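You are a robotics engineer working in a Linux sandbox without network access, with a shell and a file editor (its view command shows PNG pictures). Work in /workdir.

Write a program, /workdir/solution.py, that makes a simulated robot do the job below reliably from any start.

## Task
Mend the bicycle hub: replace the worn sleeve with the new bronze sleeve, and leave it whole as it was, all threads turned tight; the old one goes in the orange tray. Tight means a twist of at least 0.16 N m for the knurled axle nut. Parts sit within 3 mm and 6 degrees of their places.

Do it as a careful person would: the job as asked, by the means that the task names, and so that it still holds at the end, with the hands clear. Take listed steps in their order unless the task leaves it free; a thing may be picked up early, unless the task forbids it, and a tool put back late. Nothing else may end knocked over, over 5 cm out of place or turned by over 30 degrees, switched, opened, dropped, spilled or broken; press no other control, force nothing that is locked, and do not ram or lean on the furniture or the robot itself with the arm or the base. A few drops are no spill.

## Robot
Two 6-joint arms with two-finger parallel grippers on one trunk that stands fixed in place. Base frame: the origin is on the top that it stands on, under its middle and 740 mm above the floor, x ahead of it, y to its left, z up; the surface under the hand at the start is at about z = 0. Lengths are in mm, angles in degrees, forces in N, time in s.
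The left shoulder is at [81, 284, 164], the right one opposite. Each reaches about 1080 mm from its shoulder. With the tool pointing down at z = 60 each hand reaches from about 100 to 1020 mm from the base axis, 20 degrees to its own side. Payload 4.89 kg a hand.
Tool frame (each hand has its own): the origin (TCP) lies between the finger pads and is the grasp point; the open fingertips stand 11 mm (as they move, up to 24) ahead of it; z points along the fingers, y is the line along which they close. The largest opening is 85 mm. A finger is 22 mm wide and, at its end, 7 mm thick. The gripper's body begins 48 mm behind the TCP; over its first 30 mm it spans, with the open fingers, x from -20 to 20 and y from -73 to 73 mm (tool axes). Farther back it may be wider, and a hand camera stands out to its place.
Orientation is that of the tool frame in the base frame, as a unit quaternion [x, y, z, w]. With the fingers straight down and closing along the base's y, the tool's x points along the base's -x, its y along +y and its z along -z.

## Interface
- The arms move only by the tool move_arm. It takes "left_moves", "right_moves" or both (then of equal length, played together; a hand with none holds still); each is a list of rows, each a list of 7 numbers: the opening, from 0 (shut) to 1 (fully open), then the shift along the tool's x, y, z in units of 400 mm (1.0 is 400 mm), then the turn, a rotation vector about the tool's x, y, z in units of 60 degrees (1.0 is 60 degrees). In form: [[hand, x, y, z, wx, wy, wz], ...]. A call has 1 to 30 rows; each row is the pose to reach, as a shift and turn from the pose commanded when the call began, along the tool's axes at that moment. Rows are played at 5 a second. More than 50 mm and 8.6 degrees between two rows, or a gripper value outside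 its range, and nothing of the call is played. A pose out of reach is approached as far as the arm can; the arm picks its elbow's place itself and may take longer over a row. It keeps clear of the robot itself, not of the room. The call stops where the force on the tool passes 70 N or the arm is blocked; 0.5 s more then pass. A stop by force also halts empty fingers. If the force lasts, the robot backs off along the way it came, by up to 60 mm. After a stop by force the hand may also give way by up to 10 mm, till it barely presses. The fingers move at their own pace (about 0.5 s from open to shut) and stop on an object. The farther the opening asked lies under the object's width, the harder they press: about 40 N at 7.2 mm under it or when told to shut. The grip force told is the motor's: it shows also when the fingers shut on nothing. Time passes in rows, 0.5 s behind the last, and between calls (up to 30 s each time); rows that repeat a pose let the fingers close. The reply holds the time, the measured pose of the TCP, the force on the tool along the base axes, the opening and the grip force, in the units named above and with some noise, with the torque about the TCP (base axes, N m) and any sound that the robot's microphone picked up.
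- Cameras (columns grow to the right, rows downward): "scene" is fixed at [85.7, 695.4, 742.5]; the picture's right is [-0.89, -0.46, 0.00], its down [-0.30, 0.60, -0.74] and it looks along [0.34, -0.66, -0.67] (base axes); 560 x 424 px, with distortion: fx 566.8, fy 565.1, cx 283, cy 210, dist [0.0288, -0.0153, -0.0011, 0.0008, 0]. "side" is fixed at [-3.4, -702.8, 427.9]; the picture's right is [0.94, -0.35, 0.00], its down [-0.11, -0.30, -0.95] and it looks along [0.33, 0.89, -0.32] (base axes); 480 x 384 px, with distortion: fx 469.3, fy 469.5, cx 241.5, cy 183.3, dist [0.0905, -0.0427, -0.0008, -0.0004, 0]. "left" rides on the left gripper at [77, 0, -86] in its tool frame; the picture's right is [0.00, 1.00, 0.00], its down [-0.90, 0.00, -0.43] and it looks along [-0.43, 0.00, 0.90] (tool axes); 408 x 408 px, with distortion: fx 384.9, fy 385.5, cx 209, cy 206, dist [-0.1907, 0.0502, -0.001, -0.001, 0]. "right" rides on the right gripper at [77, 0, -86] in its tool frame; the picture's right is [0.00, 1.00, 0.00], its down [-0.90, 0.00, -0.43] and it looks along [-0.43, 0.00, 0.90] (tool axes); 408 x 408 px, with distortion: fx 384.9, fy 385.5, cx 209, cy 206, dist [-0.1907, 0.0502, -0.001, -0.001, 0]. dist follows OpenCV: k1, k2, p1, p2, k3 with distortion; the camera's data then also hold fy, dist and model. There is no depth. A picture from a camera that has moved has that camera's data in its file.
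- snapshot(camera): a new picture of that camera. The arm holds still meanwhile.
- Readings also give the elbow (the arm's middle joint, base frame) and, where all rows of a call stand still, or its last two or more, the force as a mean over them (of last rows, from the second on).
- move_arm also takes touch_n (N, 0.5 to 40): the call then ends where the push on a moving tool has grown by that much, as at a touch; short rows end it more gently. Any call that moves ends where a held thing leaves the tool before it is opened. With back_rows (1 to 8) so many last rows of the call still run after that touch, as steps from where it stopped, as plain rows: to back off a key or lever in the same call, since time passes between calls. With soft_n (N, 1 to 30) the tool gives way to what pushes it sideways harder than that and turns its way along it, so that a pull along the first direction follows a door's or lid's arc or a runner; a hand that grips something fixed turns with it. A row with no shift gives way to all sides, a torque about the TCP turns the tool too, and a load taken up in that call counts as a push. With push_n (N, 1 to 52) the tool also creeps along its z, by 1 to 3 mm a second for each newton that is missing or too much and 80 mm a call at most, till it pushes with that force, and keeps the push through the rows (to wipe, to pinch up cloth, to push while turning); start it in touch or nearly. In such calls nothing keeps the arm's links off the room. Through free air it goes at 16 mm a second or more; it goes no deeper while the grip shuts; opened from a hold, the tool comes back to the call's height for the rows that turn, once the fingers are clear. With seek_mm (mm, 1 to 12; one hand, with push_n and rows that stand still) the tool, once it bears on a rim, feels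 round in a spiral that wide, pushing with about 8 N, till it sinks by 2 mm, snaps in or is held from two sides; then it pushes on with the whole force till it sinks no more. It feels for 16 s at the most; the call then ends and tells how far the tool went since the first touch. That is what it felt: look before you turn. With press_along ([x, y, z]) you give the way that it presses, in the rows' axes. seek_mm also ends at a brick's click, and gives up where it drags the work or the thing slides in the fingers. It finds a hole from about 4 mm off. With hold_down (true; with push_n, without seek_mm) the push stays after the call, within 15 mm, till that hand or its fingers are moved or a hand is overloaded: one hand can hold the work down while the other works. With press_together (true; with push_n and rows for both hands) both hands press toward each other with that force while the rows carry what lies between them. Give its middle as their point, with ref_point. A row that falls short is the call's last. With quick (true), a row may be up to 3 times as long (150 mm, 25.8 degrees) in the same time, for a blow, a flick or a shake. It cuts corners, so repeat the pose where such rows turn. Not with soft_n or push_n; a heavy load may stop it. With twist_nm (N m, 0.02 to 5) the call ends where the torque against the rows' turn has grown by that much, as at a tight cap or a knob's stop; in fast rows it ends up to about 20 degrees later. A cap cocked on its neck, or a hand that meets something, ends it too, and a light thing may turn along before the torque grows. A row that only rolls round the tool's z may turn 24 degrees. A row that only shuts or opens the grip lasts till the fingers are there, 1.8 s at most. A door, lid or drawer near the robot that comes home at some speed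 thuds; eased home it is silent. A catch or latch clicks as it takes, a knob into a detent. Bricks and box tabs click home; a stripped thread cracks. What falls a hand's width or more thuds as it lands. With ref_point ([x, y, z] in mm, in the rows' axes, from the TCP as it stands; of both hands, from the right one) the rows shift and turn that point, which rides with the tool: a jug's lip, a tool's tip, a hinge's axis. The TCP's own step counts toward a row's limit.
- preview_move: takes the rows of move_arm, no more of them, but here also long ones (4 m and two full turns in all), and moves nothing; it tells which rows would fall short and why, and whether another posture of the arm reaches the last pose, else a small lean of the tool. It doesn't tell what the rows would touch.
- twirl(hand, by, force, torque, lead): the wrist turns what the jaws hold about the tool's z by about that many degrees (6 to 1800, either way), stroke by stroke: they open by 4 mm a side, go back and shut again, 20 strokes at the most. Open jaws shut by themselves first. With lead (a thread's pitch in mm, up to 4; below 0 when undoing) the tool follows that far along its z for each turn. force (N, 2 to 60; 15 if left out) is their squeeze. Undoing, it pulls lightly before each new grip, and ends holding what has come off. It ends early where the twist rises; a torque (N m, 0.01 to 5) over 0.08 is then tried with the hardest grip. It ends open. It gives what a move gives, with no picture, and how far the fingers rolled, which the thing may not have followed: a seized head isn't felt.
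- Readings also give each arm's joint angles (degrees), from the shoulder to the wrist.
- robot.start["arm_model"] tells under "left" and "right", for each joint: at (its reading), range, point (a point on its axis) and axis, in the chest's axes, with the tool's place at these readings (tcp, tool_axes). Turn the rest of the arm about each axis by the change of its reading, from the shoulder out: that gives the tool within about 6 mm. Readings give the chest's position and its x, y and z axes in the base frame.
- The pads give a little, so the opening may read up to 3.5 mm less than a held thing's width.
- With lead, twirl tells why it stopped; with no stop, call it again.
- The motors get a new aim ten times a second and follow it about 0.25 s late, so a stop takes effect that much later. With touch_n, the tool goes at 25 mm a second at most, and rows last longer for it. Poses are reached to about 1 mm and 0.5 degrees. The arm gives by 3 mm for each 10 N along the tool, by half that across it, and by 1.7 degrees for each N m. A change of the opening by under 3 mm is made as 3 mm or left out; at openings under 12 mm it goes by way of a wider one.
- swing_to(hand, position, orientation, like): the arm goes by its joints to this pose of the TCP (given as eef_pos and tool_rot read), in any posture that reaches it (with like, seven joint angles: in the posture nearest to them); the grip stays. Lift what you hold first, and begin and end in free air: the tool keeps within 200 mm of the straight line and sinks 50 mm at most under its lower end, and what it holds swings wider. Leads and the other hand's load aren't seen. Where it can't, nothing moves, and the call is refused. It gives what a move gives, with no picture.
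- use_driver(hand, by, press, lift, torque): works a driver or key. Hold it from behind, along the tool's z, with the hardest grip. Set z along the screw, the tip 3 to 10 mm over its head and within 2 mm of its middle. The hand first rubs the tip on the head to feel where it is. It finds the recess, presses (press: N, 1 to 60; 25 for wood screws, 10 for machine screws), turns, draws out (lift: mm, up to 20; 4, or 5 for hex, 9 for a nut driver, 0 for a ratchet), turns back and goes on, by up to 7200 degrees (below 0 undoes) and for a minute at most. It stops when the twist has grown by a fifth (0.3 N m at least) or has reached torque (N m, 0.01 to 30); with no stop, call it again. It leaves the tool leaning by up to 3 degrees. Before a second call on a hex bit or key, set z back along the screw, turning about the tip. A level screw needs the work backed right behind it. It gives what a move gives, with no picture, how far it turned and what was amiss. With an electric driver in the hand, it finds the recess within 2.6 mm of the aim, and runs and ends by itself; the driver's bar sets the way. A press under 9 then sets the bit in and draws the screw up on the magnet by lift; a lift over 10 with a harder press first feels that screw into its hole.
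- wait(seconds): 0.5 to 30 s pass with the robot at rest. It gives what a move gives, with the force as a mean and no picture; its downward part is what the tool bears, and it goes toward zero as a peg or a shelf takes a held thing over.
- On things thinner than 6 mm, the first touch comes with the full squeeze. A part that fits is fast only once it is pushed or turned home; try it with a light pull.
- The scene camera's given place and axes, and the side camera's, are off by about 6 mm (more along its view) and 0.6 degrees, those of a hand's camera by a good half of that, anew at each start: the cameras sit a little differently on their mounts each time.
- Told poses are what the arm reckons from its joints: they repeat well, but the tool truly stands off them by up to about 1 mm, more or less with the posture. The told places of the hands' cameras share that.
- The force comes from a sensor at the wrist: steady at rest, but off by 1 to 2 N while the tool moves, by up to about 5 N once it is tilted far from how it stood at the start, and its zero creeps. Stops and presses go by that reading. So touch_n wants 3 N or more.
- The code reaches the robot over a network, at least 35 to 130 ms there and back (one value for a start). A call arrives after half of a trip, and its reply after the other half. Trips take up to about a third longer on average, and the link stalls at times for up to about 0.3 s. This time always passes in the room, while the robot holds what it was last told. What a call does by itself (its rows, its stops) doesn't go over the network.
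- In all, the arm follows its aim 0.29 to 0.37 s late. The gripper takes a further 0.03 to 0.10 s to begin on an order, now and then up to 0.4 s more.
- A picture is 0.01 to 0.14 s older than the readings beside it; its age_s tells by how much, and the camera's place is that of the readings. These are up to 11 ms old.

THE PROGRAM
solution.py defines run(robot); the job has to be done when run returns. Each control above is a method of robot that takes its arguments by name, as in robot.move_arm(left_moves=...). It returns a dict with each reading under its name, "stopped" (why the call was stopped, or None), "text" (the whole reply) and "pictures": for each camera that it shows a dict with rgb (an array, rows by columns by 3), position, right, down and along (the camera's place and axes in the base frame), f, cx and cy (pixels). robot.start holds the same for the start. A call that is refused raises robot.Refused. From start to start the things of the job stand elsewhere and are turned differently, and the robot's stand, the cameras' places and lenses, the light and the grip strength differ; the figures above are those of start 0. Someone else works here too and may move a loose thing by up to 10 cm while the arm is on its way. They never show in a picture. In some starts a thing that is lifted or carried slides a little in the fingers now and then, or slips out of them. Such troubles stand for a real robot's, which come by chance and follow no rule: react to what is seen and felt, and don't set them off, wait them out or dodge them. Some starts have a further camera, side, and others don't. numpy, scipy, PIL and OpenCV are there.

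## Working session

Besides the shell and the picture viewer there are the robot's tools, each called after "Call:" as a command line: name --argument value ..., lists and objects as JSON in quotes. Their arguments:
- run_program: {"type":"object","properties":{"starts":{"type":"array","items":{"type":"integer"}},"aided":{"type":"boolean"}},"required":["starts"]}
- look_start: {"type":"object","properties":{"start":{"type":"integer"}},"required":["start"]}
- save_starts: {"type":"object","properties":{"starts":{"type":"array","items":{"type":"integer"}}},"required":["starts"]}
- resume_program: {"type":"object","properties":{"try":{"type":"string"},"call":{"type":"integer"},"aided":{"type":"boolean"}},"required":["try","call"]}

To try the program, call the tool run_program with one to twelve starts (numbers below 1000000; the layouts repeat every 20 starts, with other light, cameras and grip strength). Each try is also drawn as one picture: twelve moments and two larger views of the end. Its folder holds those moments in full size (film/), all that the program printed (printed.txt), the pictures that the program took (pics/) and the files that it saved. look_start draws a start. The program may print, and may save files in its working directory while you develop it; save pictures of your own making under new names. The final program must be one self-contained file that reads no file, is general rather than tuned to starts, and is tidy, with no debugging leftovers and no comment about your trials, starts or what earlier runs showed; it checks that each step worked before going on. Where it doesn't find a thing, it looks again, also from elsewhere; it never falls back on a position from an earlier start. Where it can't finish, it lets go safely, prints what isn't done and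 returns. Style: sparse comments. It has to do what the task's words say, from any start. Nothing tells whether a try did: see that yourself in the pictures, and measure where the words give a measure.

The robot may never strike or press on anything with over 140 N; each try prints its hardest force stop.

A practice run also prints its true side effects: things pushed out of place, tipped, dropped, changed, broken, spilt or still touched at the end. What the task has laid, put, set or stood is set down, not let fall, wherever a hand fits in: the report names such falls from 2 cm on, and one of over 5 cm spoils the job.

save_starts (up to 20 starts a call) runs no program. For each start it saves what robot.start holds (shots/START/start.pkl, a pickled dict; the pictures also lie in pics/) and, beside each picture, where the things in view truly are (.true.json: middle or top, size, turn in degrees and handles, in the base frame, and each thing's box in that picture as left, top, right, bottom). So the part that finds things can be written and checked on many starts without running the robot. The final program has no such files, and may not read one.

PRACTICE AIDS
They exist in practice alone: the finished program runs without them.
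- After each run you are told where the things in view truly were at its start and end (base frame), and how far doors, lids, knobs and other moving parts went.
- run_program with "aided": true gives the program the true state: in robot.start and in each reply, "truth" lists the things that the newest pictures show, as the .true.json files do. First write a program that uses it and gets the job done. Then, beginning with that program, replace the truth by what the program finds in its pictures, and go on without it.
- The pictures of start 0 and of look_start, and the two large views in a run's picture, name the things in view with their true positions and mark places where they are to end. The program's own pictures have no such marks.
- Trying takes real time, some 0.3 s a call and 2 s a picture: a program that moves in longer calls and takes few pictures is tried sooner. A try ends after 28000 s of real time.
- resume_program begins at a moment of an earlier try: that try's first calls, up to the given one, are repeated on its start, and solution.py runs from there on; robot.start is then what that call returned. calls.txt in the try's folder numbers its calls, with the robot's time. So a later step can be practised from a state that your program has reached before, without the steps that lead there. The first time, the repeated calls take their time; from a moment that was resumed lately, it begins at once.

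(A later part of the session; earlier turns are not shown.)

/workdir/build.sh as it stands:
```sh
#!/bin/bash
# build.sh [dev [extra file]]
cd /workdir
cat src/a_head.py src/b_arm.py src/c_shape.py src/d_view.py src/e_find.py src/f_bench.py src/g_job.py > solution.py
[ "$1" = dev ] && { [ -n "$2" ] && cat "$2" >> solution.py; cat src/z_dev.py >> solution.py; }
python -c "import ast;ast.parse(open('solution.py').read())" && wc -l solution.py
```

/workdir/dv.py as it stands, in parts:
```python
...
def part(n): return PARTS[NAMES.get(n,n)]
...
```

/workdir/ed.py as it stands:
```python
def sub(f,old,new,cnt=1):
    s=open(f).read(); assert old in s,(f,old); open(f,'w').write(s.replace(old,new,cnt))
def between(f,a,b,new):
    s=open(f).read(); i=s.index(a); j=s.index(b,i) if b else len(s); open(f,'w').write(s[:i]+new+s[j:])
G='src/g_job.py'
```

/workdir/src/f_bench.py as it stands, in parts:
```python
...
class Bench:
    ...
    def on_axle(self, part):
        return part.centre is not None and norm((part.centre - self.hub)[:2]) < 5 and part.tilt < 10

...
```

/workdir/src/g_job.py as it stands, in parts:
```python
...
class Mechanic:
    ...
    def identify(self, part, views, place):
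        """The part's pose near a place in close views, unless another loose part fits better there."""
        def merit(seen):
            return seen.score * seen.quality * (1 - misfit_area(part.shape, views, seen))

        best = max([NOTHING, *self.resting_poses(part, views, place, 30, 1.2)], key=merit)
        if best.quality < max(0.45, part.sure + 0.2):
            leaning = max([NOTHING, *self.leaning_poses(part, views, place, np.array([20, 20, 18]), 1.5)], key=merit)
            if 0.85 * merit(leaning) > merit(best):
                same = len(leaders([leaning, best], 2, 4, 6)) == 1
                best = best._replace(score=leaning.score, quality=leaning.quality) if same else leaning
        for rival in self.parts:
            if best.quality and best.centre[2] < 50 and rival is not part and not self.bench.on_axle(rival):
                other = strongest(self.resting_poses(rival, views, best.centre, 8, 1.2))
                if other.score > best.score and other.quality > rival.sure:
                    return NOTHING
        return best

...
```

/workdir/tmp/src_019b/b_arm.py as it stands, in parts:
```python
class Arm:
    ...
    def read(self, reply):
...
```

View /workdir/tmp/a.png

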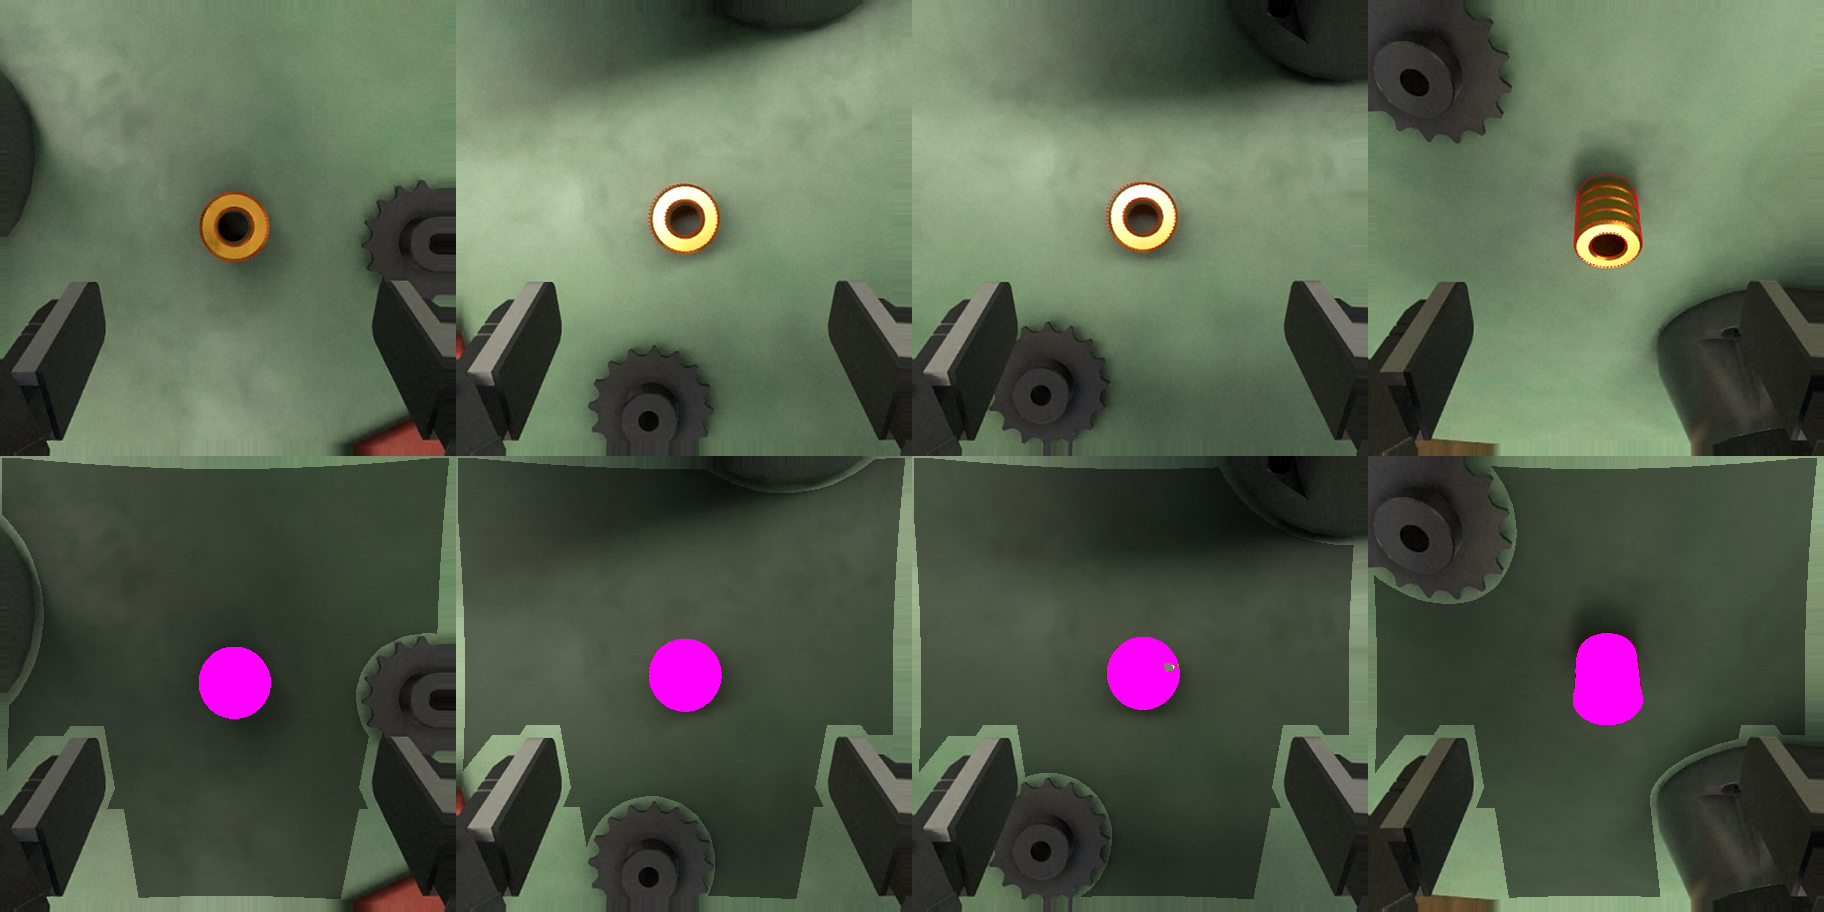

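```bash
cd /workdir && python - <<'E'
exec(open('ed.py').read())
sub(G,'''        for rival in self.parts:
            if best.quality and best.centre[2] < 50 and rival is not part and not self.bench.on_axle(rival):
''','''        for rival in self.parts:
            if best.quality and best.centre[2] < 50 and rival.shape is not part.shape and not self.bench.on_axle(rival):
''')
E
./build.sh dev && awk 'length>120{print FILENAME": "FNR}' src/[a-g]*.py
```

```text
1753 solution.py
```

Call:
run_program --starts '[4,19,20,29,35,47,49,57,69,71,105,109]' --aided true

```text
start 4: the program ran to its end; ended at 559 s after 334 calls; force stops 0; side effects: none; picture: runs/021_start4/film.png
truly, at the start (base frame, mm): bronze sleeve middle [154.0, 104.0, 18.0], turned 17.0 degrees; hub shell middle [250.0, 147.0, 76.0], turned -90.0 degrees; sprocket middle [250.0, 147.0, 129.0], turned -90.0 degrees; knurled axle nut middle [250.0, 147.0, 147.0], turned -90.0 degrees; orange tray top [276.0, -83.0, 4.0], turned -35.0 degrees; hub leaflet middle [584.0, 119.0, 133.0], turned -108.0 degrees; orange tray middle [276.0, -83.0, 15.0], turned -35.0 degrees
truly, at the end (base frame, mm): bronze sleeve middle [249.0, 146.0, 72.0], turned 18.0 degrees; hub shell middle [249.0, 147.0, 76.0], turned -90.0 degrees; sprocket middle [250.0, 147.0, 129.0], turned -90.0 degrees; knurled axle nut middle [250.0, 147.0, 147.0], turned 61.0 degrees; worn sleeve middle [277.0, -84.0, 22.0], turned -60.0 degrees; orange tray top [276.0, -83.0, 4.0], turned -36.0 degrees; orange tray middle [276.0, -83.0, 15.0], turned -36.0 degrees; hub leaflet middle [584.0, 119.0, 133.0], turned -108.0 degrees; puncture kit middle [170.0, -880.0, 8.0], turned -6.0 degrees
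The hub is mended and the worn sleeve is in the tray.
calls 334 t 559 cpu 36 pics 46

start 19: the program ran to its end; ended at 686 s after 797 calls; force stops 0; side effects: none; picture: runs/021_start19/film.png
truly, at the start (base frame, mm): bronze sleeve middle [96.0, 21.0, 18.0], turned -170.0 degrees; hub shell middle [250.0, 147.0, 76.0], turned -90.0 degrees; sealed bearing middle [250.0, 147.0, 113.0], turned -90.0 degrees; sprocket middle [250.0, 147.0, 129.0], turned -90.0 degrees; knurled axle nut middle [250.0, 147.0, 147.0], turned -90.0 degrees; orange tray top [250.0, -153.0, 4.0], turned -90.0 degrees; hub leaflet middle [492.0, 209.0, 133.0], turned -72.0 degrees
truly, at the end (base frame, mm): bronze sleeve middle [250.0, 147.0, 72.0], turned 128.0 degrees; hub shell middle [249.0, 148.0, 76.0], turned -89.0 degrees; sealed bearing middle [250.0, 147.0, 113.0], turned -89.0 degrees; sprocket middle [249.0, 147.0, 129.0], turned -89.0 degrees; knurled axle nut middle [247.0, 10.0, 8.0], turned 152.0 degrees; worn sleeve middle [252.0, -153.0, 22.0], turned -90.0 degrees; orange tray top [250.0, -153.0, 4.0], turned -90.0 degrees; orange tray middle [250.0, -153.0, 15.0], turned -90.0 degrees; hub leaflet middle [492.0, 209.0, 133.0], turned -72.0 degrees; puncture kit middle [170.0, -880.0, 8.0], turned -6.0 degrees
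the axle nut slipped out of the fingers; trying again
Stopped: the axle nut was not found. Not done: screw the axle nut on tight; put the worn sleeve in the tray.
calls 797 t 686 cpu 99 pics 57

start 20: the program ran to its end; ended at 587 s after 364 calls; force stops 0; side effects: none; picture: runs/021_start20/film.png
truly, at the start (base frame, mm): hub shell middle [250.0, 147.0, 76.0], turned -90.0 degrees; sprocket middle [250.0, 147.0, 129.0], turned -90.0 degrees; knurled axle nut middle [250.0, 147.0, 147.0], turned -90.0 degrees; hub leaflet middle [487.0, 104.0, 133.0], turned -74.0 degrees
truly, at the end (base frame, mm): hub shell middle [250.0, 147.0, 76.0], turned -90.0 degrees; sprocket middle [250.0, 148.0, 129.0], turned -90.0 degrees; knurled axle nut middle [250.0, 147.0, 147.0], turned 70.0 degrees; worn sleeve middle [253.0, -153.0, 22.0], turned -90.0 degrees; orange tray top [250.0, -153.0, 4.0], turned -90.0 degrees; orange tray middle [250.0, -153.0, 15.0], turned -90.0 degrees; hub leaflet middle [487.0, 104.0, 133.0], turned -74.0 degrees; puncture kit middle [170.0, -880.0, 8.0], turned -6.0 degrees
the bearing slipped out of the fingers; trying again
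The hub is mended and the worn sleeve is in the tray.
calls 364 t 587 cpu 41 pics 52

start 29: the program ran to its end; ended at 859 s after 524 calls; force stops 0; side effects: none; picture: runs/021_start29/film.png
truly, at the start (base frame, mm): bronze sleeve middle [215.0, -25.0, 18.0], turned 99.0 degrees; hub shell middle [200.0, 97.0, 76.0], turned -90.0 degrees; sealed bearing middle [200.0, 97.0, 113.0], turned -90.0 degrees; sprocket middle [200.0, 97.0, 129.0], turned -90.0 degrees; knurled axle nut middle [200.0, 97.0, 147.0], turned -90.0 degrees; orange tray top [200.0, -203.0, 4.0], turned -90.0 degrees; hub leaflet middle [437.0, 25.0, 133.0], turned -83.0 degrees
truly, at the end (base frame, mm): hub shell middle [200.0, 96.0, 76.0], turned -35.0 degrees; sealed bearing middle [199.0, 96.0, 113.0], turned -90.0 degrees; sprocket middle [200.0, 97.0, 129.0], turned -90.0 degrees; knurled axle nut middle [200.0, 97.0, 147.0], turned 45.0 degrees; worn sleeve middle [202.0, -204.0, 22.0], turned -90.0 degrees; orange tray top [200.0, -203.0, 4.0], turned -90.0 degrees; orange tray middle [200.0, -203.0, 15.0], turned -90.0 degrees; hub leaflet middle [437.0, 25.0, 133.0], turned -83.0 degrees; puncture kit middle [120.0, -930.0, 8.0], turned -6.0 degrees; valve box middle [250.0, -930.0, 8.0], turned 5.0 degrees
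the sprocket slipped out of the fingers; trying again
the hub shell slipped out of the fingers; trying again
the bearing slipped out of the fingers; trying again
The hub is mended and the worn sleeve is in the tray.
calls 524 t 859 cpu 106 pics 76

start 35: the program ran to its end; ended at 743 s after 453 calls; force stops 0; side effects: none; picture: runs/021_start35/film.png
truly, at the start (base frame, mm): bronze sleeve middle [165.0, 170.0, 18.0], turned -33.0 degrees; hub shell middle [250.0, 147.0, 76.0], turned -90.0 degrees; sprocket middle [250.0, 147.0, 129.0], turned -90.0 degrees; knurled axle nut middle [250.0, 147.0, 147.0], turned -90.0 degrees; orange tray top [250.0, -153.0, 4.0], turned -90.0 degrees; hub leaflet middle [535.0, 175.0, 133.0], turned -101.0 degrees
truly, at the end (base frame, mm): bronze sleeve middle [249.0, 146.0, 72.0], turned -21.0 degrees; hub shell middle [249.0, 147.0, 76.0], turned -90.0 degrees; sprocket middle [250.0, 147.0, 129.0], turned 36.0 degrees; knurled axle nut middle [250.0, 147.0, 147.0], turned 62.0 degrees; worn sleeve middle [251.0, -154.0, 22.0], turned -90.0 degrees; orange tray top [250.0, -153.0, 4.0], turned -90.0 degrees; orange tray middle [250.0, -153.0, 15.0], turned -90.0 degrees; puncture kit middle [170.0, -880.0, 8.0], turned -6.0 degrees
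the sprocket slipped out of the fingers; trying again
The hub is mended and the worn sleeve is in the tray.
calls 453 t 743 cpu 71 pics 63

start 47: the program ran to its end; ended at 545 s after 334 calls; force stops 0; side effects: none; picture: runs/021_start47/film.png
truly, at the start (base frame, mm): bronze sleeve middle [120.0, 153.0, 18.0], turned -67.0 degrees; hub shell middle [200.0, 147.0, 76.0], turned -90.0 degrees; sprocket middle [200.0, 147.0, 129.0], turned -90.0 degrees; knurled axle nut middle [200.0, 147.0, 147.0], turned -90.0 degrees; orange tray top [253.0, -14.0, 4.0], turned 71.0 degrees; hub leaflet middle [542.0, 86.0, 133.0], turned -100.0 degrees; orange tray middle [253.0, -14.0, 15.0], turned 71.0 degrees
truly, at the end (base frame, mm): bronze sleeve middle [199.0, 147.0, 72.0], turned -83.0 degrees; hub shell middle [199.0, 147.0, 76.0], turned -90.0 degrees; sprocket middle [201.0, 147.0, 129.0], turned -90.0 degrees; knurled axle nut middle [200.0, 147.0, 147.0], turned 5.0 degrees; worn sleeve middle [255.0, -15.0, 22.0], turned -90.0 degrees; orange tray top [253.0, -14.0, 4.0], turned 71.0 degrees; orange tray middle [253.0, -14.0, 15.0], turned 71.0 degrees; hub leaflet middle [542.0, 86.0, 133.0], turned -100.0 degrees; puncture kit middle [120.0, -880.0, 8.0], turned -6.0 degrees; brown mailer left inner wall middle [170.0, -1008.0, 2.0], turned to 0.0 degrees (shut 90.0, open 0.0); valve box middle [250.0, -880.0, 8.0], turned 5.0 degrees
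truly, parts that move: brown mailer left inner wall turns from 90 (shut) to 0 (open) degrees: 0 at the start, 0 to 0 on the way, 0 at the end
The hub is mended and the worn sleeve is in the tray.
calls 334 t 545 cpu 35 pics 47

start 49: the program ran to its end; ended at 676 s after 395 calls; force stops 0; side effects: none; picture: runs/021_start49/film.png
truly, at the start (base frame, mm): bronze sleeve middle [215.0, -25.0, 18.0], turned 99.0 degrees; hub shell middle [200.0, 97.0, 76.0], turned -90.0 degrees; sprocket middle [200.0, 97.0, 129.0], turned -90.0 degrees; knurled axle nut middle [200.0, 97.0, 147.0], turned -90.0 degrees; orange tray top [200.0, -203.0, 4.0], turned -90.0 degrees; hub leaflet middle [437.0, 25.0, 133.0], turned -83.0 degrees
truly, at the end (base frame, mm): bronze sleeve middle [201.0, 97.0, 72.0], turned 97.0 degrees; hub shell middle [200.0, 96.0, 76.0], turned -180.0 degrees; sprocket middle [200.0, 98.0, 129.0], turned -89.0 degrees; knurled axle nut middle [200.0, 97.0, 147.0], turned 61.0 degrees; worn sleeve middle [201.0, -204.0, 22.0], turned -90.0 degrees; orange tray top [200.0, -203.0, 4.0], turned -90.0 degrees; orange tray middle [200.0, -203.0, 15.0], turned -90.0 degrees; hub leaflet middle [437.0, 25.0, 133.0], turned -83.0 degrees; puncture kit middle [120.0, -930.0, 8.0], turned -6.0 degrees; valve box middle [250.0, -930.0, 8.0], turned 5.0 degrees
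the hub shell slipped out of the fingers; trying again
The hub is mended and the worn sleeve is in the tray.
calls 395 t 676 cpu 55 pics 55

start 57: the program ran to its end; ended at 832 s after 480 calls; force stops 0; side effects: none; picture: runs/021_start57/film.png
truly, at the start (base frame, mm): bronze sleeve middle [228.0, -24.0, 18.0], turned -84.0 degrees; hub shell middle [250.0, 147.0, 76.0], turned -90.0 degrees; sprocket middle [250.0, 147.0, 129.0], turned -90.0 degrees; knurled axle nut middle [250.0, 147.0, 147.0], turned -90.0 degrees; orange tray top [250.0, -153.0, 4.0], turned -90.0 degrees; hub leaflet middle [597.0, 177.0, 133.0], turned -80.0 degrees; orange tray middle [250.0, -153.0, 15.0], turned -90.0 degrees
truly, at the end (base frame, mm): bronze sleeve middle [251.0, 147.0, 72.0], turned -90.0 degrees; hub shell middle [250.0, 147.0, 76.0], turned -89.0 degrees; sprocket middle [250.0, 147.0, 129.0], turned -162.0 degrees; knurled axle nut middle [250.0, 147.0, 147.0], turned 37.0 degrees; worn sleeve middle [251.0, -153.0, 22.0], turned -90.0 degrees; orange tray top [250.0, -153.0, 4.0], turned -90.0 degrees; orange tray middle [250.0, -153.0, 15.0], turned -90.0 degrees; puncture kit middle [170.0, -880.0, 8.0], turned -6.0 degrees
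the axle nut slipped out of the fingers; trying again
the sprocket slipped out of the fingers; trying again
the hub shell slipped out of the fingers; trying again
The hub is mended and the worn sleeve is in the tray.
calls 480 t 832 cpu 72 pics 70

start 69: the program ran to its end; ended at 949 s after 583 calls; force stops 0; side effects: none; picture: runs/021_start69/film.png
truly, at the start (base frame, mm): bronze sleeve middle [215.0, -25.0, 18.0], turned 99.0 degrees; hub shell middle [200.0, 97.0, 76.0], turned -90.0 degrees; sealed bearing middle [200.0, 97.0, 113.0], turned -90.0 degrees; sprocket middle [200.0, 97.0, 129.0], turned -90.0 degrees; knurled axle nut middle [200.0, 97.0, 147.0], turned -90.0 degrees; orange tray top [200.0, -203.0, 4.0], turned -90.0 degrees; hub leaflet middle [437.0, 25.0, 133.0], turned -83.0 degrees
truly, at the end (base frame, mm): bronze sleeve middle [201.0, 97.0, 72.0], turned 97.0 degrees; hub shell middle [200.0, 97.0, 76.0], turned -90.0 degrees; sealed bearing middle [200.0, 96.0, 113.0], turned -90.0 degrees; sprocket middle [200.0, 96.0, 129.0], turned -90.0 degrees; knurled axle nut middle [200.0, 97.0, 147.0], turned -176.0 degrees; worn sleeve middle [202.0, -202.0, 22.0], turned -90.0 degrees; orange tray top [200.0, -203.0, 4.0], turned -90.0 degrees; orange tray middle [200.0, -203.0, 15.0], turned -90.0 degrees; hub leaflet middle [437.0, 25.0, 133.0], turned -83.0 degrees; puncture kit middle [120.0, -930.0, 8.0], turned -6.0 degrees; valve box middle [250.0, -930.0, 8.0], turned 5.0 degrees
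the axle nut slipped out of the fingers; trying again
the hub shell slipped out of the fingers; trying again
the hub shell slipped out of the fingers; trying again
the axle nut slipped out of the fingers; trying again
The hub is mended and the worn sleeve is in the tray.
calls 583 t 948 cpu 96 pics 81

start 71: the program ran to its end; ended at 571 s after 359 calls; force stops 0; side effects: none; picture: runs/021_start71/film.png
truly, at the start (base frame, mm): bronze sleeve middle [195.0, 47.0, 18.0], turned 2.0 degrees; hub shell middle [250.0, 147.0, 76.0], turned -90.0 degrees; sprocket middle [250.0, 147.0, 129.0], turned -90.0 degrees; knurled axle nut middle [250.0, 147.0, 147.0], turned -90.0 degrees; orange tray top [250.0, -153.0, 4.0], turned -90.0 degrees; hub leaflet middle [575.0, 235.0, 133.0], turned -84.0 degrees
truly, at the end (base frame, mm): bronze sleeve middle [250.0, 147.0, 72.0], turned 0.0 degrees; hub shell middle [250.0, 147.0, 76.0], turned -90.0 degrees; sprocket middle [249.0, 148.0, 129.0], turned -89.0 degrees; knurled axle nut middle [250.0, 147.0, 147.0], turned 76.0 degrees; worn sleeve middle [252.0, -153.0, 22.0], turned -90.0 degrees; orange tray top [250.0, -153.0, 4.0], turned -90.0 degrees; orange tray middle [250.0, -153.0, 15.0], turned -90.0 degrees; puncture kit middle [170.0, -880.0, 8.0], turned -6.0 degrees
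the sprocket slipped out of the fingers; trying again
The hub is mended and the worn sleeve is in the tray.
calls 359 t 571 cpu 46 pics 52

start 105: the program ran to its end; ended at 792 s after 455 calls; force stops 0; side effects: none; picture: runs/021_start105/film.png
truly, at the start (base frame, mm): bronze sleeve middle [238.0, -28.0, 18.0], turned -180.0 degrees; hub shell middle [200.0, 97.0, 76.0], turned -90.0 degrees; sealed bearing middle [200.0, 97.0, 113.0], turned -90.0 degrees; sprocket middle [200.0, 97.0, 129.0], turned -90.0 degrees; knurled axle nut middle [200.0, 97.0, 147.0], turned -90.0 degrees; orange tray top [200.0, -203.0, 4.0], turned -90.0 degrees; hub leaflet middle [533.0, 199.0, 133.0], turned -70.0 degrees
truly, at the end (base frame, mm): bronze sleeve middle [200.0, 97.0, 72.0], turned -180.0 degrees; hub shell middle [200.0, 97.0, 76.0], turned -90.0 degrees; sprocket middle [201.0, 97.0, 129.0], turned -90.0 degrees; knurled axle nut middle [200.0, 97.0, 147.0], turned 36.0 degrees; worn sleeve middle [202.0, -203.0, 22.0], turned -90.0 degrees; orange tray top [200.0, -203.0, 4.0], turned -90.0 degrees; orange tray middle [200.0, -203.0, 15.0], turned -90.0 degrees; puncture kit middle [120.0, -930.0, 8.0], turned -6.0 degrees; valve box middle [250.0, -930.0, 8.0], turned 5.0 degrees
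the worn sleeve slipped out of the fingers; trying again
the axle nut slipped out of the fingers; trying again
the axle nut slipped out of the fingers; trying again
The hub is mended and the worn sleeve is in the tray.
calls 455 t 792 cpu 57 pics 64

start 109: the program ran to its end; ended at 603 s after 363 calls; force stops 0; side effects: none; picture: runs/021_start109/film.png
truly, at the start (base frame, mm): bronze sleeve middle [215.0, -25.0, 18.0], turned 99.0 degrees; hub shell middle [200.0, 97.0, 76.0], turned -90.0 degrees; sprocket middle [200.0, 97.0, 129.0], turned -90.0 degrees; knurled axle nut middle [200.0, 97.0, 147.0], turned -90.0 degrees; orange tray top [200.0, -203.0, 4.0], turned -90.0 degrees; hub leaflet middle [437.0, 25.0, 133.0], turned -83.0 degrees
truly, at the end (base frame, mm): bronze sleeve middle [201.0, 97.0, 72.0], turned 116.0 degrees; hub shell middle [201.0, 97.0, 76.0], turned -90.0 degrees; sprocket middle [200.0, 97.0, 129.0], turned -90.0 degrees; knurled axle nut middle [200.0, 97.0, 147.0], turned 64.0 degrees; worn sleeve middle [202.0, -204.0, 22.0], turned -90.0 degrees; orange tray top [200.0, -203.0, 4.0], turned -90.0 degrees; orange tray middle [200.0, -203.0, 15.0], turned -90.0 degrees; hub leaflet middle [437.0, 25.0, 133.0], turned -83.0 degrees; puncture kit middle [120.0, -930.0, 8.0], turned -6.0 degrees; valve box middle [250.0, -930.0, 8.0], turned 5.0 degrees
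the bronze sleeve slipped out of the fingers; trying again
The hub is mended and the worn sleeve is in the tray.
calls 363 t 602 cpu 45 pics 52
```

```bash
cd /workdir && n=$(grep -n "slipped out" runs/021_start19/log.txt | head -1 | cut -d: -f1); sed -n "$((n-14)),\$p" runs/021_start19/log.txt | cut -c1-260 | awk '/preview short/{c++; if(c>3) next} !/preview short/{if(c>3) print "   ...", c, "previews short"; c=0} {print}' | head -90
```

```text
   #306 t497 l n1  p[245.7  10.5  25.8] R(-30 [ 0. -0.  0.]) q6 18 w28.1 F[ 0.  -1.   0.9] T0.0  
   > gauge []
    #307 PIC 45
       truth axle nut [245.0, 11.0, 8.0] tilt 0 [0.0, 15.0]
    S(162 q0.92 [245.4  10.6   8. ] [-0.0, -0.0, 1.0])
   < gauge = None cpu 0.2 H(axle nut w28.1 off[-0.2  0.  18.3] ax[-0.0, -0.0, -1.0] a0)
  < pick = None cpu 0.9 
 < fetch = None cpu 0.9 
 > start_thread [<axle nut None [0.0, 0.0, 1.0]>]
  > bring_over_axle [<axle nut None [0.0, 0.0, 1.0]>]
   > fetch [<axle nut None [0.0, 0.0, 1.0]>]
   < fetch = None cpu 0.0 
   #309 t499 l n4  p[245.3  10.9 105.9] R(-30 [ 0. -0.  0.]) q6 18 w28.1 F[-0.3 -0.7 -0.8] T-0.01  
   #310 t502 l n10  p[251.8 131.6 189.9] R(-4 [-0. -0.  0.]) q6 30 w0.0 F[ 0.1 -0.6  0.8] T0.0 stopped in row 10 (left hand): the held thing left the tool; ['heard: thud']
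  ! bring_over_axle Slipped('the axle nut slipped out of the fingers')
 ! start_thread Slipped('the axle nut slipped out of the fingers')
! screw_on Slipped('the axle nut slipped out of the fingers')
the axle nut slipped out of the fingers; trying again
> back_off []
 #311 t503 l n6  p[251.5 131.7 259.7] R(-4 [-0. -0.  0.]) q6 30 w0.0 F[ 0.  -0.6  0.5] T-0.03  
< back_off = None cpu 0.0 
> screw_on [<axle nut None [0.0, 0.0, 1.0]>]
 > fetch [<axle nut None [0.0, 0.0, 1.0]>]
  > pick [<axle nut None [0.0, 0.0, 1.0]>]
   > locate [<axle nut None [0.0, 0.0, 1.0]>]
    > candidates [<axle nut None [0.0, 0.0, 1.0]>, [], False]
    < candidates = [] cpu 0.0 
    > look [[251.8 131.6   0. ], 430, 25.60, 0, parts]
     #314 t507 l n12  p[199.8 -57.5 259.5] R(75 [17. -5.  0.]) q6 140 w85.1 F[ 0.7 -0.3  0.4] T0.01  
     #315 t508 l n1  p[200.2 -57.8 253.5] R(75 [17. -5.  0.]) q6 140 w85.1 F[0.2 0.  0.2] T0.0  
     #316 PIC 46
        truth axle nut [135.0, 321.0, 14.0] tilt 90 [-4.0, 32.0]
    < look = view cpu 0.2 
    > candidates [<axle nut None [0.0, 0.0, 1.0]>, [view], False]
    < candidates = [] cpu 0.0 
    > look [[250.  146.9  85. ], 330]
     #319 t509 l n1  p[199.9 -57.8 266.2] R(75 [17. -5.  0.]) q6 140 w85.1 F[0.6 0.2 0.1] T0.01  
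     #320 t510 l n5  p[227.2  21.6 266. ] R(80 [17. -4.  0.]) q6 138 w85.1 F[ 0.8 -0.6 -0.2] T0.03  
     #321 PIC 47
        truth axle nut [135.0, 321.0, 14.0] tilt 90 [-4.0, 32.0]
    < look = view cpu 0.1 
    > look [[250.  146.9  85. ], 330]
     #324 t514 l n12  p[122.5 136.4 264.9] R(5 [  1. -18.   0.]) q6 69 w85.1 F[-0.8 -0.5  0.2] T0.01  
     #325 PIC 48
        truth axle nut [135.0, 321.0, 14.0] tilt 90 [-4.0, 32.0]
    < look = view cpu 0.1 
    > look [[250.  146.9  85. ], 330]
     #328 t519 l n20  p[320.7 163.1 266.2] R(-127 [-5. 10.  0.]) q6 -110 w85.1 F[ 0.5 -0.8  0.8] T-0.04  
     #329 t520 l n5  p[369.7 190.9 266.3] R(-160 [-6. 17.  0.]) q6 -152 w85.1 F[-0.4 -0.9 -0.2] T-0.04  
     #330 PIC 49
        truth axle nut [135.0, 321.0, 14.0] tilt 90 [-4.0, 32.0]
    < look = view cpu 0.2 
    > resting_poses [<axle nut None [0.0, 0.0, 1.0]>, [view, view, view], [250.  146.9   0. ], 85, 2.00]
    < resting_poses = [] cpu 3.1 
    > leaning_poses [<axle nut None [0.0, 0.0, 1.0]>, [view, view, view], [250.  146.9  95. ], [85 95 90], 2.00]
    < leaning_poses = [] cpu 34.5 
    > candidates [<axle nut None [0.0, 0.0, 1.0]>, [view, view, view], False]
    < candidates = [[142.7 311.5  15. ], [136.3 328.2  15. ], [ 87.4 321.   15. ]] cpu 0.1 
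    > inspect [<axle nut None [0.0, 0.0, 1.0]>, [142.7 311.5  15. ], False]
     > look [[142.7 311.5  15. ], 197.28, 0, -130, parts]
      #333 t555 l n17  p[137.1 280.3 264.9] R(-100 [25. -5.  0.]) q6 -53 w85.1 F[ 1.3 -0.1  0.5] T0.05  
      #334 t556 l n3  p[137.6 280.1 208.8] R(-100 [25. -5.  0.]) q6 -53 w85.1 F[-0.1  0.2  0.7] T-0.03  
      #335 t561 l n11 {'touch_n': 10} p[138.2 280.   99.9] R(-100 [25. -5.  0.]) q6 -54 w85.1 F[ 0.1 -0.1  0. ] T0.01  
      #336 PIC 50
         truth axle nut [135.0, 321.0, 14.0] tilt 90 [-4.0, 32.0]
     < look = view cpu 0.2 
     > look [[142.7 311.5  15. ], 197.28, 0, -20, parts]
      #339 t562 l n1  p[137.9 280.3 119.3] R(-100 [25. -5.  0.]) q6 -54 w85.1 F[0.9 0.5 0. ] T0.03  
      #340 t566 l n14  p[173.7 300.7 119.4] R(-20 [ 9. 24. -0.]) q6 -13 w85.1 F[ 0.  -1.1  0.5] T-0.09  
      #341 t567 l n2 {'touch_n': 10} p[173.4 300.3 100.7] R(-20 [ 9. 24. -0.]) q6 -13 w85.1 F[ 1.  -0.7  0.3] T-0.03  
      #342 PIC 51
         truth axle nut [135.0, 321.0, 14.0] tilt 90 [-4.0, 32.0]
     < look = view cpu 0.1 
     > identify [<axle nut None [0.0, 0.0, 1.0]>, [view, view], [142.7 311.5  15. ]]
      > resting_poses [<axle nut None [0.0, 0.0, 1.0]>, [view, view], [142.7 311.5  15. ], 30, 1.20]
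      < resting_poses = [S(126 q0.49 [136.8 321.3   7.5] [0.0, 0.0, -1.0]), S(114 q0.65 [139.7 321.4  13.4] [-0.98, -0.18, 0.0]), S(97 q0.60 [135.7 319.1  13.4] [0.98, 0.18, 0.0]), S(64 q0.34 [134.5 317.4  13.4] [-0.8, 0.6, 0.0]), S(62 q0.43 [139.  319.5   7.5
      > leaning_poses [<axle nut None [0.0, 0.0, 1.0]>, [view, view], [142.7 311.5  15. ], [20 20 18], 1.50]
      < leaning_poses = [S(63 q0.47 [139.2 320.4  12.3] [0.46, 0.4, -0.79]), S(53 q0.59 [134.6 320.5  12.4] [0.98, 0.2, -0.08])] cpu 2.5 
      > resting_poses [<worn sleeve [ 252.6 -153.1   22. ] [0.0, 0.0, 1.0]>, [view, view], [135.7 319.1  13.4], 8, 1.20]
      < resting_poses = [] cpu 0.4 
     < identify = S(97 q0.60 [135.7 319.1  13.4] [0.98, 0.18, 0.0]) cpu 4.2 
    < inspect = True cpu 4.5 ['<axle nut [135.7 319.1  13.4] [0.98, 0.18, 0.0]>']
   < locate = None cpu 43.0 ['<axle nut [135.7 319.1  13.4] [0.98, 0.18, 0.0]>']
   > plan_grip [<axle nut [135.7 319.1  13.4] [0.98, 0.18, 0.0]>]
    #343 preview short 7 left hand would fall short: row 4, 5, 6, 7 (row 4: the arm would meet the robot's body; short by 13.0 mm and 2.0 degrees; no clear posture reaches the last pose from here; it does with the tool turned by [21.0, 4.0, -21.0] degrees abou
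    #344 preview short 7 left hand would fall short: row 4, 5, 6, 7 (row 4: the arm would meet the robot's body; short by 25.0 mm and 3.0 degrees; no clear posture reaches the last pose from here; it does with the tool turned by [24.0, 4.0, -17.0] degrees abou
    #345 preview short 7 left hand would fall short: row 4, 5, 6, 7 (row 4: the arm would meet the robot's body; short by 45.0 mm and 8.0 degrees; no clear posture reaches the last pose from here)
   ... 7 previews short
   < plan_grip = [H(axle nut w15.0 off[ 0.  0. 18.] ax[0.0, 1.0, 0.0] a90), [138.  306.6  26.2], R(-80 [44.  8. -0.])] cpu 1.0 
   #352 t574 l n1  p[173.8 300.4 118.9] R(-20 [ 9. 24. -0.]) q6 -13 w85.1 F[ 1.1 -0.9  1. ] T-0.05  
```

```bash
cd /workdir && n=$(grep -n "^   #352 " runs/021_start19/log.txt | head -1 | cut -d: -f1); sed -n "$((n)),\$p" runs/021_start19/log.txt | cut -c1-330 | awk '/preview short/{c++; if(c>1) next} !/preview short/{if(c>1) print "   ...", c, "previews short"; c=0} {print}' | head -120
```

```text
   #352 t574 l n1  p[173.8 300.4 118.9] R(-20 [ 9. 24. -0.]) q6 -13 w85.1 F[ 1.1 -0.9  1. ] T-0.05  
   #353 t577 l n12  p[144.8 275.3 118.9] R(-79 [44.  8. -0.]) q6 -25 w30.8 F[ 2.  -0.3  1. ] T0.16  
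   #354 t580 l n7 {'touch_n': 10} p[144.7 275.4  57. ] R(-79 [44.  8. -0.]) q6 -25 w30.8 F[ 1.8 -0.4  1.3] T0.14  
   > confirm [<axle nut [135.7 319.1  13.4] [0.98, 0.18, 0.0]>]
    #355 PIC 52
       truth axle nut [135.0, 321.0, 14.0] tilt 90 [-4.0, 32.0]
    S(80 q0.70 [135.7 320.2  13.4] [0.99, 0.17, 0.0])
   < confirm = [135.7 319.1  13.4] cpu 0.4 
   #356 t583 l n9 {'touch_n': 8} p[138.9 306.2  25.2] R(-79 [44.  8. -0.]) q6 -28 w30.8 F[ 2.1 -0.6  0.3] T0.17  
   #357 t584 l n1  p[139.  306.   25.4] R(-79 [44.  8. -0.]) q6 -28 w14.8 F[ 2.5 -0.9  0.8] T0.18  
  < pick = None cpu 44.4 
  > set_down []
   > plan_place [[[244.8  10.9   0. ], [353.2  58.9   0. ], [291.3  10.9   0. ], [136.5 138.9   0. ], [198.4  10.9   0. ], [337.8  10.9   0. ]]]
   < plan_place = [[243.7  10.9  31.5], R(-180 [ 0. -0.  0.]), 90] cpu 0.1 
   #360 t586 l n4  p[138.4 306.6 104.1] R(-79 [44.  8. -0.]) q6 -28 w14.8 F[ 2.  -0.4 -0.6] T0.16  
   #361 t591 l n20  p[243.9  11.  105.5] R(180 [-0. -0.  0.]) q6 -132 w14.8 F[ 0.  -0.8  0. ] T0.0  
   #362 t594 l n5 {'touch_n': 10} p[243.9  10.7  61.6] R(180 [-0. -0.  0.]) q6 -132 w14.8 F[0.2 0.1 0.1] T0.0  
   #363 t597 l n19 {'touch_n': 4} p[244.1  10.4  35.2] R(180 [-0. -0.  0.]) q6 -132 w14.8 F[ 0.  -0.9  1.5] T-0.01 stopped in row 16 (left hand): the force on the tool changed 
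   #364 t598 l n1  p[244.1  10.4  35.1] R(180 [-0. -0.  0.]) q6 -132 w30.4 F[ 0.3 -0.8  0.9] T-0.01  
   #365 t600 l n5  p[243.6  10.9  80.7] R(180 [-0. -0.  0.]) q6 -132 w30.4 F[-0.6 -0.5 -0.3] T-0.01  
  < set_down = None cpu 1.0 
  > pick [<axle nut None [0.98, 0.18, 0.0]>]
   > locate [<axle nut None [0.98, 0.18, 0.0]>]
    > candidates [<axle nut None [0.98, 0.18, 0.0]>, [], False]
    < candidates = [] cpu 0.0 
    > look [[244.8  10.9   0. ], 430, 25.60, 0, parts]
     #368 t603 l n12  p[243.   11.6 319.2] R(180 [-0. -0.  0.]) q6 -132 w30.4 F[ 0.  -0.2  0.6] T-0.02  
     #369 t608 l n20  p[269.7  11.3 319.3] R(-36 [-0. 20.  0.]) q6 1 w85.1 F[ 1.  -0.6  1.1] T-0.05  
     #370 t610 l n5  p[276.4  11.3 319.2] R(-0 [ 0. 25. -0.]) q6 34 w85.1 F[ 0.6 -1.5  0.9] T-0.12  
     #371 PIC 53
        truth axle nut [246.0, 10.0, 14.0] tilt 90 [-4.0, 32.0]
    < look = view cpu 0.2 
    > candidates [<axle nut None [0.98, 0.18, 0.0]>, [view], False]
    < candidates = [[247.9   9.8  15. ]] cpu 0.1 
    > inspect [<axle nut None [0.98, 0.18, 0.0]>, [247.9   9.8  15. ], False]
     > look [[247.9   9.8  15. ], 197.28, 0, -95, parts]
      #374 t614 l n15  p[247.8  18.5 319.1] R(-95 [-0. -0.  0.]) q6 -48 w85.1 F[ 0.3 -0.9  0.1] T-0.01  
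      #375 t616 l n6  p[248.2  18.2 210.2] R(-95 [-0. -0.  0.]) q6 -48 w85.1 F[-0.2 -1.   1.2] T-0.02  
      #376 t620 l n11 {'touch_n': 10} p[248.6  18.  107.1] R(-95 [-0. -0.  0.]) q6 -48 w85.1 F[ 0.1 -0.5  1. ] T-0.01  
      #377 PIC 54
         truth axle nut [246.0, 10.0, 14.0] tilt 90 [-4.0, 32.0]
     < look = view cpu 0.1 
     > look [[247.9   9.8  15. ], 197.28, 0, 15, parts]
      #380 t622 l n1  p[248.9  18.1 120.4] R(-95 [-0. -0.  0.]) q6 -48 w85.1 F[-0.4 -0.4  0.6] T-0.02  
      #381 t625 l n14  p[240.4   7.7 119.9] R(15 [-0. -0.  0.]) q6 64 w85.1 F[-0.6 -0.2  0.2] T-0.01  
      #382 t626 l n2 {'touch_n': 10} p[240.4   7.5 107.1] R(15 [-0. -0.  0.]) q6 64 w85.1 F[ 0.1 -0.2  0.4] T-0.01  
      #383 PIC 55
         truth axle nut [246.0, 10.0, 14.0] tilt 90 [-4.0, 32.0]
     < look = view cpu 0.1 
     > identify [<axle nut None [0.98, 0.18, 0.0]>, [view, view], [247.9   9.8  15. ]]
      > resting_poses [<axle nut None [0.98, 0.18, 0.0]>, [view, view], [247.9   9.8  15. ], 30, 1.20]
      < resting_poses = [S(97 q0.52 [246.7   9.7  13.4] [0.03, -1.0, 0.0]), S(79 q0.43 [247.    5.9  13.4] [0.0, 1.0, 0.0]), S(78 q0.43 [248.8   9.6  13.4] [-1.0, -0.0, 0.0]), S(63 q0.32 [248.3   8.   13.4] [0.95, -0.31, 0.0])] cpu 1.2 
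      > leaning_poses [<axle nut None [0.98, 0.18, 0.0]>, [view, view], [247.9   9.8  15. ], [20 20 18], 1.50]
      < leaning_poses = [S(42 q0.39 [246.6  13.1  13.7] [0.08, -0.96, -0.25]), S(60 q0.64 [246.4  10.1  15.2] [0.0, -1.0, 0.0])] cpu 2.8 
      > resting_poses [<worn sleeve [ 252.6 -153.1   22. ] [0.0, 0.0, 1.0]>, [view, view], [246.7   9.7  13.4], 8, 1.20]
      < resting_poses = [] cpu 0.4 
     < identify = S(97 q0.52 [246.7   9.7  13.4] [0.03, -1.0, 0.0]) cpu 4.5 
    < inspect = True cpu 4.8 ['<axle nut [246.7   9.7  13.4] [0.03, -1.0, 0.0]>']
   < locate = None cpu 5.0 ['<axle nut [246.7   9.7  13.4] [0.03, -1.0, 0.0]>']
   > plan_grip [<axle nut [246.7   9.7  13.4] [0.03, -1.0, 0.0]>]
   < plan_grip = [H(axle nut w27.0 off[ 1.4  0.  19.9] ax[-0.707, 0.0, -0.707] a-45), [247.3  -5.4  26.5], R(-88 [45.  2. -0.])] cpu 0.1 
   #386 t632 l n1  p[240.3   7.8 119.6] R(15 [-0. -0.  0.]) q6 64 w85.1 F[-0.1 -0.1  0.3] T-0.02  
   #387 t636 l n18  p[248.  -37.4 120. ] R(-88 [45.  1. -0.]) q6 -20 w43.3 F[ 1.6 -0.4 -0.6] T0.14  
   #388 t640 l n7 {'touch_n': 10} p[248.4 -37.4  58.3] R(-88 [45.  1. -0.]) q6 -20 w43.3 F[ 2.2 -0.4  1.2] T0.19  
   > confirm [<axle nut [246.7   9.7  13.4] [0.03, -1.0, 0.0]>]
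    #389 PIC 56
       truth axle nut [246.0, 10.0, 14.0] tilt 90 [-4.0, 32.0]
    S(128 q0.74 [246.7   9.5  13.4] [0.0, -1.0, 0.0])
   < confirm = [246.7   9.7  13.4] cpu 0.4 
   #390 t642 l n9 {'touch_n': 8} p[248.1  -5.6  26.4] R(-88 [45.  1. -0.]) q6 -21 w43.3 F[ 1.1 -0.7  0.5] T0.09  
   #391 t644 l n1  p[248.1  -5.7  26.4] R(-88 [45.  1. -0.]) q6 -21 w27.7 F[ 1.2 -0.7  0.6] T0.07  
  < pick = None cpu 5.7 
  > set_down []
   > plan_place [[[244.8  10.9   0. ], [353.2  58.9   0. ], [291.3  10.9   0. ], [136.5 138.9   0. ], [198.4  10.9   0. ], [337.8  10.9   0. ]]]
   < plan_place = [[255.8  10.9  25.7], R(-180 [-0. 38.  0.]), 7] cpu 0.1 
   #394 t646 l n5  p[247.7  -5.4 107.6] R(-88 [45.  1. -0.]) q6 -21 w27.7 F[ 1.5 -0.2 -1.4] T0.11  
   #395 t650 l n19  p[256.3  11.1 108. ] R(180 [-0. 38.  0.]) q6 -151 w27.7 F[ 0.7 -0.9  0.4] T-0.11  
   #396 t653 l n6 {'touch_n': 10} p[256.2  11.1  55.5] R(180 [-0. 38.  0.]) q6 -151 w27.7 F[ 1.5 -1.2  0.7] T-0.14  
   #397 t657 l n19 {'touch_n': 4} p[257.   10.5  26.6] R(180 [-0. 38.  0.]) q6 -151 w27.7 F[ 1.5 -1.1  1.6] T-0.11 stopped in row 17 (left hand): the force on the tool changed 
   #398 t658 l n1  p[257.   10.5  26.6] R(180 [-0. 38.  0.]) q6 -151 w43.7 F[ 0.7 -1.1  1.4] T-0.11  
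   #399 t660 l n5  p[284.3  10.9  62.1] R(180 [-0. 38.  0.]) q6 -152 w43.7 F[ 1.  -1.1  0.5] T-0.15  
  < set_down = None cpu 0.3 
  > pick [<axle nut None [0.03, -1.0, 0.0]>]
   > locate [<axle nut None [0.03, -1.0, 0.0]>]
    > candidates [<axle nut None [0.03, -1.0, 0.0]>, [], False]
    < candidates = [] cpu 0.0 
    > look [[244.8  10.9   0. ], 430, 25.60, 0, parts]
     #400 preview short 9 left hand would fall short: row 6, 7, 8, 9 (row 6: joint 6 at its end (1 is at the shoulder); short by 41.0 mm and 173.0 degrees; another posture of the arm reaches the last pose)
   ... 16 previews short
    < look = None cpu 0.2 
    > candidates [<axle nut None [0.03, -1.0, 0.0]>, [], False]
    < candidates = [] cpu 0.0 
    > look [[290. -10.   0.], 560.00, 25.60, 0, parts]
     #416 preview short 9 left hand would fall short: row 6, 7, 8, 9 (row 6: joint 6 at its end (1 is at the shoulder); short by 41.0 mm and 173.0 degrees; another posture of the arm reaches the last pose)
   ... 16 previews short
    < look = None cpu 0.2 
    > look [[450. 100.   0.], 560.00, 25.60, 0, parts]
    < look = None cpu 0.1 
    > look [[ 250. -230.    0.], 560.00, 25.60, 0, parts]
     #432 preview short 11 left hand would fall short: row 6, 7, 8, 9, 10, 11 (row 6: joint 6 at its end (1 is at the shoulder); short by 41.0 mm and 173.0 degrees; another posture of the arm reaches the last pose)
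   ... 16 previews short
    < look = None cpu 0.2 
    > look [[ 60. 170.   0.], 560.00, 25.60, 0, parts]
     #448 preview short 9 left hand would fall short: row 6, 7, 8, 9 (row 6: joint 6 at its end (1 is at the shoulder); short by 41.0 mm and 173.0 degrees; another posture of the arm reaches the last pose)
   ... 16 previews short
    < look = None cpu 0.2 
    > look [[290. 260.   0.], 560.00, 25.60, 0, parts]
     #464 preview short 8 left hand would fall short: row 6, 7, 8 (row 6: joint 6 at its end (1 is at the shoulder); short by 41.0 mm and 173.0 degrees; another posture of the arm reaches the last pose)
   ... 16 previews short
    < look = None cpu 0.2 
    > look [[  40. -170.    0.], 560.00, 25.60, 0, parts]
     #480 preview short 11 left hand would fall short: row 6, 7, 8, 9, 10, 11 (row 6: joint 6 at its end (1 is at the shoulder); short by 41.0 mm and 173.0 degrees; another posture of the arm reaches the last pose)
   ... 16 previews short
    < look = None cpu 0.2 
    > look [[ 540. -260.    0.], 560.00, 25.60, 0, parts]
     #496 preview short 11 left hand would fall short: row 6, 7, 8, 9, 10, 11 (row 6: joint 6 at its end (1 is at the shoulder); short by 41.0 mm and 173.0 degrees; another posture of the arm reaches the last pose)
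   ... 16 previews short
    < look = None cpu 0.2 
    > look [[ 330. -440.    0.], 560.00, 25.60, 0, parts]
     #512 preview short 11 left hand would fall short: row 6, 7, 8, 9, 10, 11 (row 6: joint 6 at its end (1 is at the shoulder); short by 41.0 mm and 173.0 degrees; another posture of the arm reaches the last pose)
```

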